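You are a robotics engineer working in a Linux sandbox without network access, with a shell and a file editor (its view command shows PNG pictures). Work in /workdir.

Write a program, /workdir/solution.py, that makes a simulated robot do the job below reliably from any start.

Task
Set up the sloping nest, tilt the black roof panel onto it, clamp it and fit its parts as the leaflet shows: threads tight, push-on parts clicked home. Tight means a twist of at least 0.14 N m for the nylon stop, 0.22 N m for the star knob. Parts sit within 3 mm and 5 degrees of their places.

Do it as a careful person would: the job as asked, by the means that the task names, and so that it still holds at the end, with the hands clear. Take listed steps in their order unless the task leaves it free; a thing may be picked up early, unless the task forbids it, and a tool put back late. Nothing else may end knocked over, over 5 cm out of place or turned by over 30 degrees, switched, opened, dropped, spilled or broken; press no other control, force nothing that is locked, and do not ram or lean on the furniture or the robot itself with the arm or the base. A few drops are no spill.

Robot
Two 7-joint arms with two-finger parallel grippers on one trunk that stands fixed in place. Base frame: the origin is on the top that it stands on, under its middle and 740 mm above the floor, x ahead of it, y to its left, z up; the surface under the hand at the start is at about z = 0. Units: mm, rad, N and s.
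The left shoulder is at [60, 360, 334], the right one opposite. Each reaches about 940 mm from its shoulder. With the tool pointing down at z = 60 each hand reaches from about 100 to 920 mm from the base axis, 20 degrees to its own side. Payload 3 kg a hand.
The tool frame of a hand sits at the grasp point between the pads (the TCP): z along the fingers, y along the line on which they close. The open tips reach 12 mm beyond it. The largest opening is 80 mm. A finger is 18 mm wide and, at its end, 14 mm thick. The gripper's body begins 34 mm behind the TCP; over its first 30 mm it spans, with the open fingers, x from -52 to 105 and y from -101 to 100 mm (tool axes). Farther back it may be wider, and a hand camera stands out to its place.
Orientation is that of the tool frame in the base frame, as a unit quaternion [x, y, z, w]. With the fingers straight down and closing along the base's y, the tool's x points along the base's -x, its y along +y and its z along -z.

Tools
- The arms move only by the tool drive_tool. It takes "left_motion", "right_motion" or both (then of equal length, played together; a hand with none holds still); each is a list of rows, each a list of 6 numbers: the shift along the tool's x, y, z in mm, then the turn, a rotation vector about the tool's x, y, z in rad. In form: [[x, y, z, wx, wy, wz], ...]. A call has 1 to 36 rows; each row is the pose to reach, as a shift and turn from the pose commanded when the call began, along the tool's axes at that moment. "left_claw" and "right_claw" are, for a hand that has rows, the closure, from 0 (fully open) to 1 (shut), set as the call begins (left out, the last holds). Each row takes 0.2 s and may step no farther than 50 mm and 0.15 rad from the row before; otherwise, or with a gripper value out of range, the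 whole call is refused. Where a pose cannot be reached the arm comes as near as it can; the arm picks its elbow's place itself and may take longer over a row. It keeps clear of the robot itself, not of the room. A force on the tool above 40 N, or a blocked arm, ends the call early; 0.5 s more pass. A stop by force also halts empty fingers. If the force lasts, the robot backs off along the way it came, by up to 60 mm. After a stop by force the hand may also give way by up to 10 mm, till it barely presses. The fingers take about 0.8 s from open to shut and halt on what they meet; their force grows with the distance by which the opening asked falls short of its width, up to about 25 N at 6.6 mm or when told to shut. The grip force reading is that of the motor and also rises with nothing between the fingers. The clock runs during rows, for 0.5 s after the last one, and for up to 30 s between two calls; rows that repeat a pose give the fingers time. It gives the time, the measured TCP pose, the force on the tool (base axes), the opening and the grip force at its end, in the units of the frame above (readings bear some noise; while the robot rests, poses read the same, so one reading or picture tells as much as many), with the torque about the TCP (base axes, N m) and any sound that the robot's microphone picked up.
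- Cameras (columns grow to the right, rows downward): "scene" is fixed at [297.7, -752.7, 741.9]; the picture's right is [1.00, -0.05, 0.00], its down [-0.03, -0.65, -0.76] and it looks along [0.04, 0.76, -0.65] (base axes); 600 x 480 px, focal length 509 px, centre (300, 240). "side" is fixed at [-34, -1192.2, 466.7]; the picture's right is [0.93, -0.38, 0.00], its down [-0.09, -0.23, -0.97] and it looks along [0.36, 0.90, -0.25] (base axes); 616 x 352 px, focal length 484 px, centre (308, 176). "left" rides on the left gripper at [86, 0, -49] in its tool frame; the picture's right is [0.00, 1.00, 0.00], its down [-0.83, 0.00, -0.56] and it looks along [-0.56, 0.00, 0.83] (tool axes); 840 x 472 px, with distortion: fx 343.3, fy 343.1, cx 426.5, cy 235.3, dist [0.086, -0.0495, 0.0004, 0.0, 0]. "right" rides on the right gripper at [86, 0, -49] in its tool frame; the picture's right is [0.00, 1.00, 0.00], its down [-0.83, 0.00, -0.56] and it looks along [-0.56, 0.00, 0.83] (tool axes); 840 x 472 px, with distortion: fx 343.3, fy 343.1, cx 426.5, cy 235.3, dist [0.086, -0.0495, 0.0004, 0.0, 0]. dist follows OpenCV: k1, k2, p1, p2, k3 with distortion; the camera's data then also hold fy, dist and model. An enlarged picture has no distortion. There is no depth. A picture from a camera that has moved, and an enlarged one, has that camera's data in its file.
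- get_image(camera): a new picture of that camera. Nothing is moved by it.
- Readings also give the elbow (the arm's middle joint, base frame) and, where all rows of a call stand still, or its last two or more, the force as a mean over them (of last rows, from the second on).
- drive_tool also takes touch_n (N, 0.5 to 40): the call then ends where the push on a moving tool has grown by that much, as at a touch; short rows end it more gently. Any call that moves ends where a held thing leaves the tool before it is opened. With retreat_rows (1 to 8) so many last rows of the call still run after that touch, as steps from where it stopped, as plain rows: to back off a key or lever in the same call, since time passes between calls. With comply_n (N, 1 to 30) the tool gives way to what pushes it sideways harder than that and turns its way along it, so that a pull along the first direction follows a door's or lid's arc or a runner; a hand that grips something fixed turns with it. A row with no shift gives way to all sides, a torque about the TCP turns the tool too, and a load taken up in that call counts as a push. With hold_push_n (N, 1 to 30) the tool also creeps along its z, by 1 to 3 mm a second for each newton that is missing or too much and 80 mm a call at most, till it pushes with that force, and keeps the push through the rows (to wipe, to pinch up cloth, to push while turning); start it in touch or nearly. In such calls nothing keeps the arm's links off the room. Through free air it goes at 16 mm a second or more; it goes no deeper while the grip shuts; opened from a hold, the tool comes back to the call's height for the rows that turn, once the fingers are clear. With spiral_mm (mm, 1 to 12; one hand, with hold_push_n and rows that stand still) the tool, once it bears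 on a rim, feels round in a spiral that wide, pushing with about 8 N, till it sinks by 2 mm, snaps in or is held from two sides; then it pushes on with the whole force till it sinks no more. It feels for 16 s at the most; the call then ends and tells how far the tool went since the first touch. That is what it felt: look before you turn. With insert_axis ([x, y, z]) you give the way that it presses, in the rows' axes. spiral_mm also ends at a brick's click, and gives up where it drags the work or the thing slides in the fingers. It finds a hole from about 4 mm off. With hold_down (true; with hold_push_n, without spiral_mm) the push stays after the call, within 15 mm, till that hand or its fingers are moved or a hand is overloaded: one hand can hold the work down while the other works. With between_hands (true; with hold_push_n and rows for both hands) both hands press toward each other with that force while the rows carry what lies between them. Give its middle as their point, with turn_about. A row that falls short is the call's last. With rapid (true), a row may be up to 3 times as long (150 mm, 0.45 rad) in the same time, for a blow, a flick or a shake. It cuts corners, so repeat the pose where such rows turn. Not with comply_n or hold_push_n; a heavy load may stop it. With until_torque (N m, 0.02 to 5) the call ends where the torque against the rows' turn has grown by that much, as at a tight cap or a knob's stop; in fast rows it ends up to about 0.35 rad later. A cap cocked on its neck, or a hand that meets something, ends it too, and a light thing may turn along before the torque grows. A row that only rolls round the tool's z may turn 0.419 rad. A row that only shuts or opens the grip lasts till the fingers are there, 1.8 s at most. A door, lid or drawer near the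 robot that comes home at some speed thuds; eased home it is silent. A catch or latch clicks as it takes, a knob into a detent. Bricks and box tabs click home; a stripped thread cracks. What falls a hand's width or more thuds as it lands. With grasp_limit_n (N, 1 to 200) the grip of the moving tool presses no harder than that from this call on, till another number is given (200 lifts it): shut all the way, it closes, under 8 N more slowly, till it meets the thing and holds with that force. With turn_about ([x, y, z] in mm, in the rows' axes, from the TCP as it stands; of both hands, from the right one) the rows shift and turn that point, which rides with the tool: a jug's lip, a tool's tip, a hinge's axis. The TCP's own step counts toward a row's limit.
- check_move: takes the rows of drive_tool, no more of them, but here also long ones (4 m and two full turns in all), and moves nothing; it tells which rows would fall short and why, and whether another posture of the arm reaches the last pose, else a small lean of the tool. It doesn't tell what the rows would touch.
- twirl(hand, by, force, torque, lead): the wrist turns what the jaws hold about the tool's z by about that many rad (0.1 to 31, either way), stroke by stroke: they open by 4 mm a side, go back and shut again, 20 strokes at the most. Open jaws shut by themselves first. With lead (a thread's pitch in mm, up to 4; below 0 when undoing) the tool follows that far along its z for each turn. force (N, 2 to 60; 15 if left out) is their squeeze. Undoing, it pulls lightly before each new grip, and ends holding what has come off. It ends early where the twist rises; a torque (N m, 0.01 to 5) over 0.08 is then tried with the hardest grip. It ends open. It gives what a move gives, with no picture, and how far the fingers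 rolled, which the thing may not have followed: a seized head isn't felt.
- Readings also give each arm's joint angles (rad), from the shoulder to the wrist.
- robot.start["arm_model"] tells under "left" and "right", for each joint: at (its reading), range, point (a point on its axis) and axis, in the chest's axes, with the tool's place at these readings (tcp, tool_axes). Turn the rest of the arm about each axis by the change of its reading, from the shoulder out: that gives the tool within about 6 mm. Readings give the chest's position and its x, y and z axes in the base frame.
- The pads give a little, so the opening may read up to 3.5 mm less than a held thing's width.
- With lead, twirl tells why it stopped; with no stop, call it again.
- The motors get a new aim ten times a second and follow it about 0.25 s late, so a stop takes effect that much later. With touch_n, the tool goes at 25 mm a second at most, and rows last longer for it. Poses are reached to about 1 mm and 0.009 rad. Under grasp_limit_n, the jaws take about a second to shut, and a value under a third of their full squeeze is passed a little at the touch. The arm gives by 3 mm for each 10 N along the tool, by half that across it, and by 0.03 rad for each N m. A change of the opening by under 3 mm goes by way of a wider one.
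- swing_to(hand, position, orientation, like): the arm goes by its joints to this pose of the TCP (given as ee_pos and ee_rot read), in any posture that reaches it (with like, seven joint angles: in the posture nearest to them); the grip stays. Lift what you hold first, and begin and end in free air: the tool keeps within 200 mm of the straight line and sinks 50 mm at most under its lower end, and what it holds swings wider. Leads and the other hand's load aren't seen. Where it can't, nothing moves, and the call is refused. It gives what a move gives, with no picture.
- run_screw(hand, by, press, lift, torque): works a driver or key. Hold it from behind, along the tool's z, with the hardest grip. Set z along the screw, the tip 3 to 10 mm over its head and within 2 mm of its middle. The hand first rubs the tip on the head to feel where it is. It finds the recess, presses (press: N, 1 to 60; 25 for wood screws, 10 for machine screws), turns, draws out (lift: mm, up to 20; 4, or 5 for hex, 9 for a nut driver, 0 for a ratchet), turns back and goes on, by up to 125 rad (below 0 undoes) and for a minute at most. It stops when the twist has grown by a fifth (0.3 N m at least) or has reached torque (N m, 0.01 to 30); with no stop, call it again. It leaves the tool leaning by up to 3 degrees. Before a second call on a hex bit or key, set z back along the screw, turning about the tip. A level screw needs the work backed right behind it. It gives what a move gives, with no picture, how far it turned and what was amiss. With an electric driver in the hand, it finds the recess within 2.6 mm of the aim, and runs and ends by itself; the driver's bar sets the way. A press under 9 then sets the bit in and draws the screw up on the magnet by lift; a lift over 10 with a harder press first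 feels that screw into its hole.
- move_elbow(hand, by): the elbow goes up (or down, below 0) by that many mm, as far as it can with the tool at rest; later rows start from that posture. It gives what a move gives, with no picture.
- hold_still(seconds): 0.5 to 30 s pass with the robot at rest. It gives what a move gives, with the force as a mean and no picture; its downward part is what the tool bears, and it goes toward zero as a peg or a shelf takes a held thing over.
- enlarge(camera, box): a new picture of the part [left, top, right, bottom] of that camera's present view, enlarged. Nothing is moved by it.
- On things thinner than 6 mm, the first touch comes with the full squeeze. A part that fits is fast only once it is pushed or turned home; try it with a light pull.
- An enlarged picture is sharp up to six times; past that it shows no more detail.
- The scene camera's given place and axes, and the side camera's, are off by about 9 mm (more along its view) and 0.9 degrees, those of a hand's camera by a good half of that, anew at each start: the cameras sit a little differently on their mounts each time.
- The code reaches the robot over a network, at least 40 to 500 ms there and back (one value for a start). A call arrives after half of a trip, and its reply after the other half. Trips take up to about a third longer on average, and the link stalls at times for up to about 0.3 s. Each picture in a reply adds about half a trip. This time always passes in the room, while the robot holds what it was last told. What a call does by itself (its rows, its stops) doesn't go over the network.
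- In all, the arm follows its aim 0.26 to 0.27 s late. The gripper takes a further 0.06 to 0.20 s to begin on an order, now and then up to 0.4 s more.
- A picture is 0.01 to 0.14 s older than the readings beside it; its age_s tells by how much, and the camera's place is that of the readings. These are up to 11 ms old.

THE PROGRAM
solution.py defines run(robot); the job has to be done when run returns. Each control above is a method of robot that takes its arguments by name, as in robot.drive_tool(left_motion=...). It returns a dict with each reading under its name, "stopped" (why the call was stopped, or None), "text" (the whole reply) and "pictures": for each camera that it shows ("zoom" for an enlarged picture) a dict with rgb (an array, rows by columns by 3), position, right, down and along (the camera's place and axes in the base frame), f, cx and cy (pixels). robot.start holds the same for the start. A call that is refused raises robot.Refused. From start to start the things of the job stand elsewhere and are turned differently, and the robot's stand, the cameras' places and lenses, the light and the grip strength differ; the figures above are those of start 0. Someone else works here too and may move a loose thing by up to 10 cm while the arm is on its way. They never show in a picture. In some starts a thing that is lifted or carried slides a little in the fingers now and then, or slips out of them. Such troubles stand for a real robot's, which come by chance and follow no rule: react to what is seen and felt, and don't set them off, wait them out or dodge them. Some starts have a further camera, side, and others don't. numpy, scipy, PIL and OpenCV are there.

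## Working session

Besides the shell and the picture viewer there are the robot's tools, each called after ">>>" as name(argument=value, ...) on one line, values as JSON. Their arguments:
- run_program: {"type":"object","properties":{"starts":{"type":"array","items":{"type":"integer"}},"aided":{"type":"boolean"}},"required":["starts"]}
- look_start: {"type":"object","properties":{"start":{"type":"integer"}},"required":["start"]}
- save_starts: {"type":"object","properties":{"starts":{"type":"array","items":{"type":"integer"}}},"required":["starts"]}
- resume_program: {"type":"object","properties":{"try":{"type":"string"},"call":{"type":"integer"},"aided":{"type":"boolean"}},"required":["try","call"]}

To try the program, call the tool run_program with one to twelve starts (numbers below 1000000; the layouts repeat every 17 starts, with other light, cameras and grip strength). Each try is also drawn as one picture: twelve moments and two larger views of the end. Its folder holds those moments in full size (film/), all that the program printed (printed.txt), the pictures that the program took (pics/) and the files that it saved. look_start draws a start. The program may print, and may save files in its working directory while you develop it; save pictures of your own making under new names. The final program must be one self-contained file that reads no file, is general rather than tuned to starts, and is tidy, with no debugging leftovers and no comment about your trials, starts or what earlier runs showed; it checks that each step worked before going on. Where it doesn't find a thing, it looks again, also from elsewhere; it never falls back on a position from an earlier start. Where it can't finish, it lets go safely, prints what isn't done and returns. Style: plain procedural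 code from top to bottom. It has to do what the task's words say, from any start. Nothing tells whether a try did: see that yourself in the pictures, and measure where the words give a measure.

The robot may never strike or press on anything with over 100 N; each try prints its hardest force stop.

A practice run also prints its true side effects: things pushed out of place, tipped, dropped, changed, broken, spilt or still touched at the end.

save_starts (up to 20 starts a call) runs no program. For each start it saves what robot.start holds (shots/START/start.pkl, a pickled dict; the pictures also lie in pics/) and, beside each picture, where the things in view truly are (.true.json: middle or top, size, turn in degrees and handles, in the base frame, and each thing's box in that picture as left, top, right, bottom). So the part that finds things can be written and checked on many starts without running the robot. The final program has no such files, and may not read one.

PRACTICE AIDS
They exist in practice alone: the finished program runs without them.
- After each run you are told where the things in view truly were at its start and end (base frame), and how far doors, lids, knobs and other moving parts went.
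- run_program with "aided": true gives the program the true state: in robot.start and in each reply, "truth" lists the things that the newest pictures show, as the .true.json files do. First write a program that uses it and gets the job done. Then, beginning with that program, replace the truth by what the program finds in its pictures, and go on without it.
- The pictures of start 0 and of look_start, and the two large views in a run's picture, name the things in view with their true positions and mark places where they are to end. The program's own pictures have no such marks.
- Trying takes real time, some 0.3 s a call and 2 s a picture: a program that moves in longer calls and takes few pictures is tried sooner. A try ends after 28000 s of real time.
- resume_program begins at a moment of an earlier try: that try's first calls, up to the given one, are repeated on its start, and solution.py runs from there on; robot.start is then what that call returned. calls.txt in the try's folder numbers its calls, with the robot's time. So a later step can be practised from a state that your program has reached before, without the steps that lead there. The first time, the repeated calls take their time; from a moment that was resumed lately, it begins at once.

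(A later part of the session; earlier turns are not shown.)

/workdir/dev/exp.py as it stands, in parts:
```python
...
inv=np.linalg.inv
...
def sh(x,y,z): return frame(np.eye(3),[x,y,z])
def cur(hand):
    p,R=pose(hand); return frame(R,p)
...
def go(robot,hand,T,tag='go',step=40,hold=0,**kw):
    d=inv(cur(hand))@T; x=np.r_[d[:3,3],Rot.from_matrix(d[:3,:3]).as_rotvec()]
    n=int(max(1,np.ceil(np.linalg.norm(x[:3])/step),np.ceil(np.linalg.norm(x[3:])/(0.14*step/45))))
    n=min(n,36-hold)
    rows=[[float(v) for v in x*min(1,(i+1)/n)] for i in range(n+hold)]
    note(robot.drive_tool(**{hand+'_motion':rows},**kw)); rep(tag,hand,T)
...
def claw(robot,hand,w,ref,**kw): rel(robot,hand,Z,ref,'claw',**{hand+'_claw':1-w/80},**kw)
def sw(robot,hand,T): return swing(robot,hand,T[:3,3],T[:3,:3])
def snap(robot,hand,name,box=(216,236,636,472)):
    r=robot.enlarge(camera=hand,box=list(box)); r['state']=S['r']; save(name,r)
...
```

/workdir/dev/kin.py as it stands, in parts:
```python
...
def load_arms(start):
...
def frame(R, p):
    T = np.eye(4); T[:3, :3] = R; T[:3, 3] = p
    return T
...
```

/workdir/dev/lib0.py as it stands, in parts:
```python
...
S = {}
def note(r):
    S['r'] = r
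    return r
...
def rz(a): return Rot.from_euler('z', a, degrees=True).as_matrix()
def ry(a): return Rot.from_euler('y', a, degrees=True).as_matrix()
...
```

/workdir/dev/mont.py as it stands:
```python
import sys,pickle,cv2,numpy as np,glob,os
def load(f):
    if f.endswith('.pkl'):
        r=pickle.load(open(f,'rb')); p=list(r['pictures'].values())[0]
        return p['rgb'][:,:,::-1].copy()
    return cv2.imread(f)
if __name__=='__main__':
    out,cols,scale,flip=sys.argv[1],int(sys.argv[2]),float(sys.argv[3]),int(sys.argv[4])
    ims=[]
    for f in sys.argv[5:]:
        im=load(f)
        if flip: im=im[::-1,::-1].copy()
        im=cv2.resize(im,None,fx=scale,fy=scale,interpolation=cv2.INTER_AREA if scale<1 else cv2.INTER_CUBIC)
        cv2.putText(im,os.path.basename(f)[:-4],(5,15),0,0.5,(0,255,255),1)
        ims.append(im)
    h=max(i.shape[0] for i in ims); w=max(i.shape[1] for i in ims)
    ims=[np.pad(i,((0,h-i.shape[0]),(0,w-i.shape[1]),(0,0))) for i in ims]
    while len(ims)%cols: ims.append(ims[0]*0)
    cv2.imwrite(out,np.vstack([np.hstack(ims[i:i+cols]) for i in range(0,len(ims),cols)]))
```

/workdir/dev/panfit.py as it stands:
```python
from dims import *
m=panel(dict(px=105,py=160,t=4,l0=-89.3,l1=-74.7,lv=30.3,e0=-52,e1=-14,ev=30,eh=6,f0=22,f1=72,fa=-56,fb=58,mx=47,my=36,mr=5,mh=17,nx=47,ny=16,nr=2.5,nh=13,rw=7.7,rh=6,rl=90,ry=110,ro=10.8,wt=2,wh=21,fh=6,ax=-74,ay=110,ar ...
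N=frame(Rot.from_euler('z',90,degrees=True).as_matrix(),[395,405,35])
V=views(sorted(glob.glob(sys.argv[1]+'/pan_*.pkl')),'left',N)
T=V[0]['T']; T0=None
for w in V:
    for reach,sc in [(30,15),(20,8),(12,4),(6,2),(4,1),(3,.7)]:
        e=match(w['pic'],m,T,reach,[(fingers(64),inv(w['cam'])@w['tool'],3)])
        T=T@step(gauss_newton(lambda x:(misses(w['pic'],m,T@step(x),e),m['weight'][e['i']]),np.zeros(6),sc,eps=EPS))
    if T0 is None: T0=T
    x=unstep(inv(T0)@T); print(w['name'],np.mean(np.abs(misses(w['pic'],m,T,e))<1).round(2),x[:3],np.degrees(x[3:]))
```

>>> run_program(starts=[0,1,3,21], aided=true)

```text
start 0: the program ran to its end; ended at 101 s after 59 calls; force stops 0; side effects: tn panel is still touched; picture: runs/007_start0/film.png
truly, at the start (base frame, mm): black roof panel middle [395.0, 405.0, 46.0], turned 0.0 degrees; clamp bar middle [194.0, -102.0, 7.0], turned -106.0 degrees; rail slider middle [413.0, -352.0, 18.0], turned -126.0 degrees; clamp bar middle [252.0, -316.0, 7.0], turned -80.0 degrees; rail slider middle [306.0, -306.0, 18.0], turned -101.0 degrees; rest pad middle [161.0, 163.0, 11.0], turned -95.0 degrees; rest pad middle [295.0, 133.0, 11.0], turned -78.0 degrees; rest pad middle [216.0, 150.0, 11.0], turned -64.0 degrees; rest pad middle [211.0, 50.0, 11.0], turned -63.0 degrees; nylon stop middle [205.0, -38.0, 26.0], turned -115.0 degrees; nylon stop middle [272.0, -118.0, 26.0], turned -94.0 degrees; star knob middle [319.0, -200.0, 15.0], turned -109.0 degrees; rail buffer middle [508.0, -207.0, 17.0], turned -67.0 degrees; drain spout middle [444.0, -216.0, 17.0], turned -80.0 degrees; star knob middle [206.0, -175.0, 15.0], turned -117.0 degrees; rail buffer middle [312.0, -256.0, 17.0],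 turned -61.0 degrees
truly, at the end (base frame, mm): black roof panel middle [441.0, 406.0, 47.0], turned 0.0 degrees; clamp bar middle [194.0, -102.0, 7.0], turned -106.0 degrees; rail slider middle [413.0, -352.0, 18.0], turned -126.0 degrees; clamp bar middle [252.0, -316.0, 7.0], turned -80.0 degrees; rail slider middle [306.0, -306.0, 18.0], turned -101.0 degrees; rest pad middle [161.0, 163.0, 11.0], turned -95.0 degrees; rest pad middle [295.0, 133.0, 11.0], turned -78.0 degrees; rest pad middle [216.0, 150.0, 11.0], turned -64.0 degrees; rest pad middle [211.0, 50.0, 11.0], turned -63.0 degrees; nylon stop middle [205.0, -38.0, 26.0], turned -115.0 degrees; nylon stop middle [272.0, -118.0, 26.0], turned -94.0 degrees; star knob middle [319.0, -200.0, 15.0], turned -109.0 degrees; rail buffer middle [508.0, -207.0, 17.0], turned -67.0 degrees; drain spout middle [444.0, -216.0, 17.0], turned -80.0 degrees; star knob middle [206.0, -175.0, 15.0], turned -117.0 degrees; rail buffer middle [312.0, -256.0, 17.0], turned -61.0 degrees
12,13,200: g24.4 w64.1 M[0.04, -0.73] | 12,26,200: g25.0 w64.2 M[0.13, -0.7] | 12,13,18: g15.7 w64.9 M[-0.02, -0.5] | 12,13,15: g15.3 w64.5 M[0.01, -0.54] | 10,13,15: g1.1 w30.2 M[0.01, 0.02] | 12,13,12: g12.0 w25.4 M[-0.03, -0.34] | 10,13,12: g14.2 w24.9 M[0.04, -0.41] | 10,13,10: g10.4 w24.9 M[-0.01, -0.21]

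start 1: the program ran to its end; ended at 89 s after 59 calls; force stops 0; side effects: none; picture: runs/007_start1/film.png
truly, at the start (base frame, mm): black roof panel middle [345.0, 555.0, 46.0], turned 0.0 degrees; clamp bar middle [203.0, -20.0, 7.0], turned -121.0 degrees; rail slider middle [296.0, -157.0, 18.0], turned -80.0 degrees; clamp bar middle [138.0, -40.0, 7.0], turned -99.0 degrees; rail slider middle [351.0, -264.0, 18.0], turned -94.0 degrees; rest pad middle [211.0, 398.0, 11.0], turned -74.0 degrees; rest pad middle [220.0, 305.0, 11.0], turned -91.0 degrees; rest pad middle [220.0, 224.0, 11.0], turned -84.0 degrees; rest pad middle [154.0, 152.0, 11.0], turned -89.0 degrees; nylon stop middle [217.0, 86.0, 26.0], turned -113.0 degrees; nylon stop middle [118.0, 103.0, 26.0], turned -104.0 degrees; star knob middle [269.0, -56.0, 15.0], turned -74.0 degrees; rail buffer middle [318.0, -24.0, 17.0], turned -95.0 degrees; drain spout middle [456.0, -17.0, 17.0], turned -93.0 degrees; star knob middle [231.0, -134.0, 15.0], turned -80.0 degrees; rail buffer middle [320.0, -119.0, 17.0], turned -65.0 degrees
truly, at the end (base frame, mm): black roof panel middle [345.0, 555.0, 46.0], turned 0.0 degrees; clamp bar middle [203.0, -20.0, 7.0], turned -121.0 degrees; rail slider middle [296.0, -157.0, 18.0], turned -80.0 degrees; clamp bar middle [138.0, -40.0, 7.0], turned -99.0 degrees; rail slider middle [351.0, -264.0, 18.0], turned -94.0 degrees; rest pad middle [211.0, 398.0, 11.0], turned -74.0 degrees; rest pad middle [220.0, 305.0, 11.0], turned -91.0 degrees; rest pad middle [220.0, 224.0, 11.0], turned -84.0 degrees; rest pad middle [154.0, 152.0, 11.0], turned -89.0 degrees; nylon stop middle [217.0, 86.0, 26.0], turned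 -113.0 degrees; nylon stop middle [118.0, 103.0, 26.0], turned -104.0 degrees; star knob middle [269.0, -56.0, 15.0], turned -74.0 degrees; rail buffer middle [318.0, -24.0, 17.0], turned -95.0 degrees; drain spout middle [456.0, -17.0, 17.0], turned -93.0 degrees; star knob middle [231.0, -134.0, 15.0], turned -80.0 degrees; rail buffer middle [320.0, -119.0, 17.0], turned -65.0 degrees
12,13,200: g31.1 w64.1 M[0.08, -0.73] | 12,26,200: g31.0 w64.2 M[0.12, -0.74] | 12,13,18: g18.9 w64.6 M[-0.11, -0.34] | 12,13,15: g13.6 w64.4 M[0.07, -0.23] | 10,13,15: g15.8 w64.2 M[-0.08, -0.41] | 12,13,12: g12.5 w64.5 M[-0.1, -0.22] | 10,13,12: g12.3 w64.3 M[-0.08, -0.17] | 10,13,10: g10.3 w64.1 M[0.0, -0.23]

start 3: the program ran to its end; ended at 101 s after 59 calls; force stops 0; side effects: none; picture: runs/007_start3/film.png
truly, at the start (base frame, mm): black roof panel middle [395.0, 505.0, 46.0], turned 0.0 degrees; clamp bar middle [295.0, -50.0, 7.0], turned -106.0 degrees; rail slider middle [412.0, -251.0, 18.0], turned -99.0 degrees; clamp bar middle [236.0, -78.0, 7.0], turned -84.0 degrees; rail slider middle [237.0, -172.0, 18.0], turned -77.0 degrees; rest pad middle [174.0, 294.0, 11.0], turned -124.0 degrees; rest pad middle [269.0, 257.0, 11.0], turned -123.0 degrees; rest pad middle [301.0, 198.0, 11.0], turned -60.0 degrees; rest pad middle [298.0, 137.0, 11.0], turned -89.0 degrees; nylon stop middle [184.0, 170.0, 26.0], turned -114.0 degrees; nylon stop middle [196.0, 35.0, 26.0], turned -124.0 degrees; star knob middle [309.0, -121.0, 15.0], turned -101.0 degrees; rail buffer middle [383.0, -90.0, 17.0], turned -63.0 degrees; drain spout middle [528.0, -85.0, 17.0], turned -126.0 degrees; star knob middle [298.0, -183.0, 15.0], turned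 -106.0 degrees; rail buffer middle [403.0, -180.0, 17.0], turned -57.0 degrees
truly, at the end (base frame, mm): black roof panel middle [393.0, 507.0, 46.0], turned 0.0 degrees; clamp bar middle [295.0, -50.0, 7.0], turned -106.0 degrees; rail slider middle [412.0, -251.0, 18.0], turned -99.0 degrees; clamp bar middle [236.0, -78.0, 7.0], turned -84.0 degrees; rail slider middle [237.0, -172.0, 18.0], turned -77.0 degrees; rest pad middle [174.0, 294.0, 11.0], turned -124.0 degrees; rest pad middle [269.0, 257.0, 11.0], turned -123.0 degrees; rest pad middle [301.0, 198.0, 11.0], turned -60.0 degrees; rest pad middle [298.0, 137.0, 11.0], turned -89.0 degrees; nylon stop middle [184.0, 170.0, 26.0], turned -114.0 degrees; nylon stop middle [196.0, 35.0, 26.0], turned -124.0 degrees; star knob middle [309.0, -121.0, 15.0], turned -101.0 degrees; rail buffer middle [383.0, -90.0, 17.0], turned -63.0 degrees; drain spout middle [528.0, -85.0, 17.0], turned -126.0 degrees; star knob middle [298.0, -183.0, 15.0], turned -106.0 degrees; rail buffer middle [403.0, -180.0, 17.0], turned -57.0 degrees
12,13,200: g23.5 w64.4 M[0.09, -0.73] | 12,26,200: g23.1 w64.0 M[0.14, -0.71] | 12,13,18: g18.3 w64.6 M[-0.03, -0.43] | 12,13,15: g14.1 w64.8 M[-0.08, -0.43] | 10,13,15: g14.7 w64.3 M[-0.06, -0.35] | 12,13,12: g12.2 w64.6 M[0.0, -0.4] | 10,13,12: g12.2 w64.5 M[0.06, -0.31] | 10,13,10: g9.2 w64.0 M[-0.04, -0.27]

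start 21: the program ran to its end; ended at 111 s after 59 calls; force stops 0; side effects: none; picture: runs/007_start21/film.png
truly, at the start (base frame, mm): black roof panel middle [345.0, 455.0, 46.0], turned 0.0 degrees; clamp bar middle [172.0, -146.0, 7.0], turned -120.0 degrees; rail slider middle [370.0, -251.0, 18.0], turned -92.0 degrees; clamp bar middle [213.0, -265.0, 7.0], turned -71.0 degrees; rail slider middle [375.0, -310.0, 18.0], turned -75.0 degrees; rest pad middle [97.0, 185.0, 11.0], turned -75.0 degrees; rest pad middle [164.0, 184.0, 11.0], turned -63.0 degrees; rest pad middle [239.0, 164.0, 11.0], turned -71.0 degrees; rest pad middle [248.0, 77.0, 11.0], turned -122.0 degrees; nylon stop middle [176.0, -8.0, 26.0], turned -98.0 degrees; nylon stop middle [154.0, -70.0, 26.0], turned -52.0 degrees; star knob middle [225.0, -65.0, 15.0], turned -64.0 degrees; rail buffer middle [307.0, -122.0, 17.0], turned -66.0 degrees; drain spout middle [436.0, -205.0, 17.0], turned -126.0 degrees; star knob middle [275.0, -193.0, 15.0], turned -122.0 degrees; rail buffer middle [434.0, -147.0, 17.0], turned -75.0 degrees
truly, at the end (base frame, mm): black roof panel middle [346.0, 454.0, 46.0], turned 0.0 degrees; clamp bar middle [172.0, -146.0, 7.0], turned -120.0 degrees; rail slider middle [370.0, -251.0, 18.0], turned -92.0 degrees; clamp bar middle [213.0, -265.0, 7.0], turned -71.0 degrees; rail slider middle [375.0, -310.0, 18.0], turned -75.0 degrees; rest pad middle [97.0, 185.0, 11.0], turned -75.0 degrees; rest pad middle [164.0, 184.0, 11.0], turned -63.0 degrees; rest pad middle [239.0, 164.0, 11.0], turned -71.0 degrees; rest pad middle [248.0, 77.0, 11.0], turned -122.0 degrees; nylon stop middle [176.0, -8.0, 26.0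], turned -98.0 degrees; nylon stop middle [154.0, -70.0, 26.0], turned -52.0 degrees; star knob middle [225.0, -65.0, 15.0], turned -64.0 degrees; rail buffer middle [307.0, -122.0, 17.0], turned -66.0 degrees; drain spout middle [436.0, -205.0, 17.0], turned -126.0 degrees; star knob middle [275.0, -193.0, 15.0], turned -122.0 degrees; rail buffer middle [434.0, -147.0, 17.0], turned -75.0 degrees
12,13,200: g30.1 w63.9 M[0.06, -0.71] | 12,26,200: g30.1 w64.3 M[0.16, -0.71] | 12,13,18: g18.1 w64.5 M[-0.04, -0.38] | 12,13,15: g15.9 w64.6 M[-0.1, -0.25] | 10,13,15: g15.3 w64.2 M[-0.03, -0.3] | 12,13,12: g12.4 w65.0 M[0.05, -0.33] | 10,13,12: g12.2 w64.1 M[-0.06, -0.22] | 10,13,10: g9.3 w64.3 M[0.03, -0.2]
```

```bash
cd /workdir; cat dev/lib0.py dev/kin.py dev/exp.py > solution.py; cat >> solution.py <<'EOF'
import io,contextlib
def run(robot):
    note(robot.start); load_arms(robot.start)
    c0=[t for t in robot.start['truth'] if 'panel' in t['name']][0]['centre']
    h='left'; PAN=frame(rz(90),[c0[0],c0[1]+.2,35])
    out=[]
    with contextlib.redirect_stdout(io.StringIO()):
      for k,(a,yp,f) in enumerate([(6,19,200),(6,19,18),(6,19,15),(6,19,12),(6,19,10)]):
        c,s=np.cos(np.radians(a)),np.sin(np.radians(a))
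        A=np.array([44,yp,6.3]); z=np.array([-s,0,-c]); y=np.array([c,0,-s])
        G=PAN@frame(np.c_[np.cross(y,z),y,z],A+y*30.5-z*12)
        if k==0: sw(robot,h,G@sh(0,0,-220)); go(robot,h,G@sh(0,0,-25)); go(robot,h,G@sh(0,0,-14)); go(robot,h,G@sh(0,0,-4),step=5,touch_n=8)
        go(robot,h,G,step=2,touch_n=8); go(robot,h,G); r=S['r']; out.append(f"{(inv(G)@cur(h))[:3,3]} F{r['left_contact_force'][2]}"); claw(robot,h,0,G,grasp_limit_n=f); claw(robot,h,0,G); G1=cur(h); snap(robot,h,f'pan_{k}a',(0,0,840,472))
        go(robot,h,sh(0,0,8)@G1,step=3,hold=6); r=S['r']; snap(robot,h,f'pan_{k}b',(0,0,840,472))
        out.append(f"{a},{yp},{f}: g{r['left_grip_force']} w{r['left_width']} M{r['left_wrist_torque'][:2]}")
        if k<2:
            T=PAN@frame(ry(-30),[0,0,60])@inv(PAN)@G1
            go(robot,h,T,step=8,hold=3); snap(robot,h,f'pan_{k}c',(0,0,840,472)); r=S['r']; out.append(f"M{r['left_wrist_torque'][:2]}")
            go(robot,h,sh(0,0,8)@G1,step=8)
        go(robot,h,G1,step=3); claw(robot,h,80,G)
    print(' | '.join(out))
EOF
```

```text
(no output)
```

>>> run_program(starts=[0], aided=true)

```text
start 0: the program ran to its end; ended at 86 s after 55 calls; force stops 4, the hardest at 40 N; side effects: none; picture: runs/008_start0/film.png
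truly, at the start (base frame, mm): black roof panel middle [395.0, 405.0, 46.0], turned 0.0 degrees; clamp bar middle [194.0, -102.0, 7.0], turned -106.0 degrees; rail slider middle [413.0, -352.0, 18.0], turned -126.0 degrees; clamp bar middle [252.0, -316.0, 7.0], turned -80.0 degrees; rail slider middle [306.0, -306.0, 18.0], turned -101.0 degrees; rest pad middle [161.0, 163.0, 11.0], turned -95.0 degrees; rest pad middle [295.0, 133.0, 11.0], turned -78.0 degrees; rest pad middle [216.0, 150.0, 11.0], turned -64.0 degrees; rest pad middle [211.0, 50.0, 11.0], turned -63.0 degrees; nylon stop middle [205.0, -38.0, 26.0], turned -115.0 degrees; nylon stop middle [272.0, -118.0, 26.0], turned -94.0 degrees; star knob middle [319.0, -200.0, 15.0], turned -109.0 degrees; rail buffer middle [508.0, -207.0, 17.0], turned -67.0 degrees; drain spout middle [444.0, -216.0, 17.0], turned -80.0 degrees; star knob middle [206.0, -175.0, 15.0], turned -117.0 degrees; rail buffer middle [312.0, -256.0, 17.0], turned -61.0 degrees
truly, at the end (base frame, mm): black roof panel middle [399.0, 434.0, 46.0], turned 0.0 degrees; clamp bar middle [194.0, -102.0, 7.0], turned -106.0 degrees; rail slider middle [413.0, -352.0, 18.0], turned -126.0 degrees; clamp bar middle [252.0, -316.0, 7.0], turned -80.0 degrees; rail slider middle [306.0, -306.0, 18.0], turned -101.0 degrees; rest pad middle [161.0, 163.0, 11.0], turned -95.0 degrees; rest pad middle [295.0, 133.0, 11.0], turned -78.0 degrees; rest pad middle [216.0, 150.0, 11.0], turned -64.0 degrees; rest pad middle [211.0, 50.0, 11.0], turned -63.0 degrees; nylon stop middle [205.0, -38.0, 26.0], turned -115.0 degrees; nylon stop middle [272.0, -118.0, 26.0], turned -94.0 degrees; star knob middle [319.0, -200.0, 15.0], turned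 -109.0 degrees; rail buffer middle [508.0, -207.0, 17.0], turned -67.0 degrees; drain spout middle [444.0, -216.0, 17.0], turned -80.0 degrees; star knob middle [206.0, -175.0, 15.0], turned -117.0 degrees; rail buffer middle [312.0, -256.0, 17.0], turned -61.0 degrees
[ 1.2  -0.16 -0.64] F0.1 | 6,19,200: g25.4 w61.2 M[0.41, 0.1] | M[0.33, 0.14] | [-1.   0.4 -0.1] F-0.4 | 6,19,18: g15.2 w61.4 M[0.19, 0.06] | M[-0.05, 0.02] | [-1.   -0.21 -4.05] F5.3 | 6,19,15: g0.1 w8.8 M[0.04, 0.0] | [-1.    0.22 -2.79] F11.0 | 6,19,12: g4.3 w24.2 M[-0.21, -0.06] | [-1.1   0.45 -3.52] F10.9 | 6,19,10: g9.1 w0.0 M[-0.02, -0.03]
```

```bash
cd /workdir/dev; R=$(ls -d ../runs/* | tail -1); python3 panfit.py $R; python3 mont.py ../v/a.png 2 1 1 $R/pan_0{a,c}.pkl
```

```text
pan_0a.pkl 0.78 [0. 0. 0.] [-0.  0.  0.]
pan_0b.pkl 0.77 [0.03 0.02 0.09] [-0.02  0.03 -0.01]
pan_0c.pkl 0.74 [0.11 0.11 0.12] [ 0.11  0.02 -0.04]
pan_1a.pkl 0.78 [ 0.02  2.3  -0.09] [ 0.06 -0.17 -0.23]
pan_1b.pkl 0.4 [-0.07  3.07 -2.12] [ 0.71 -0.43 -0.32]
pan_1c.pkl 0.35 [-0.11  3.19 -1.97] [ 0.44  0.84 -0.34]
pan_2a.pkl 0.28 [ 0.35  0.86 -1.92] [ 0.37  0.17 -0.08]
pan_2b.pkl 0.28 [-1.32  1.98 -2.51] [ 0.09 -2.42  0.25]
pan_3a.pkl 0.17 [-4.09  3.28 -0.43] [ 1.48 -1.11 -1.29]
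pan_3b.pkl 0.19 [-5.74  3.03 -1.73] [ 3.59 -0.01 -0.55]
pan_4a.pkl 0.28 [-6.88 -0.15 -3.7 ] [ 0.53  0.18 -1.2 ]
pan_4b.pkl 0.2 [-7.4  -0.39 -1.67] [ 0.45 -2.38  0.32]
```

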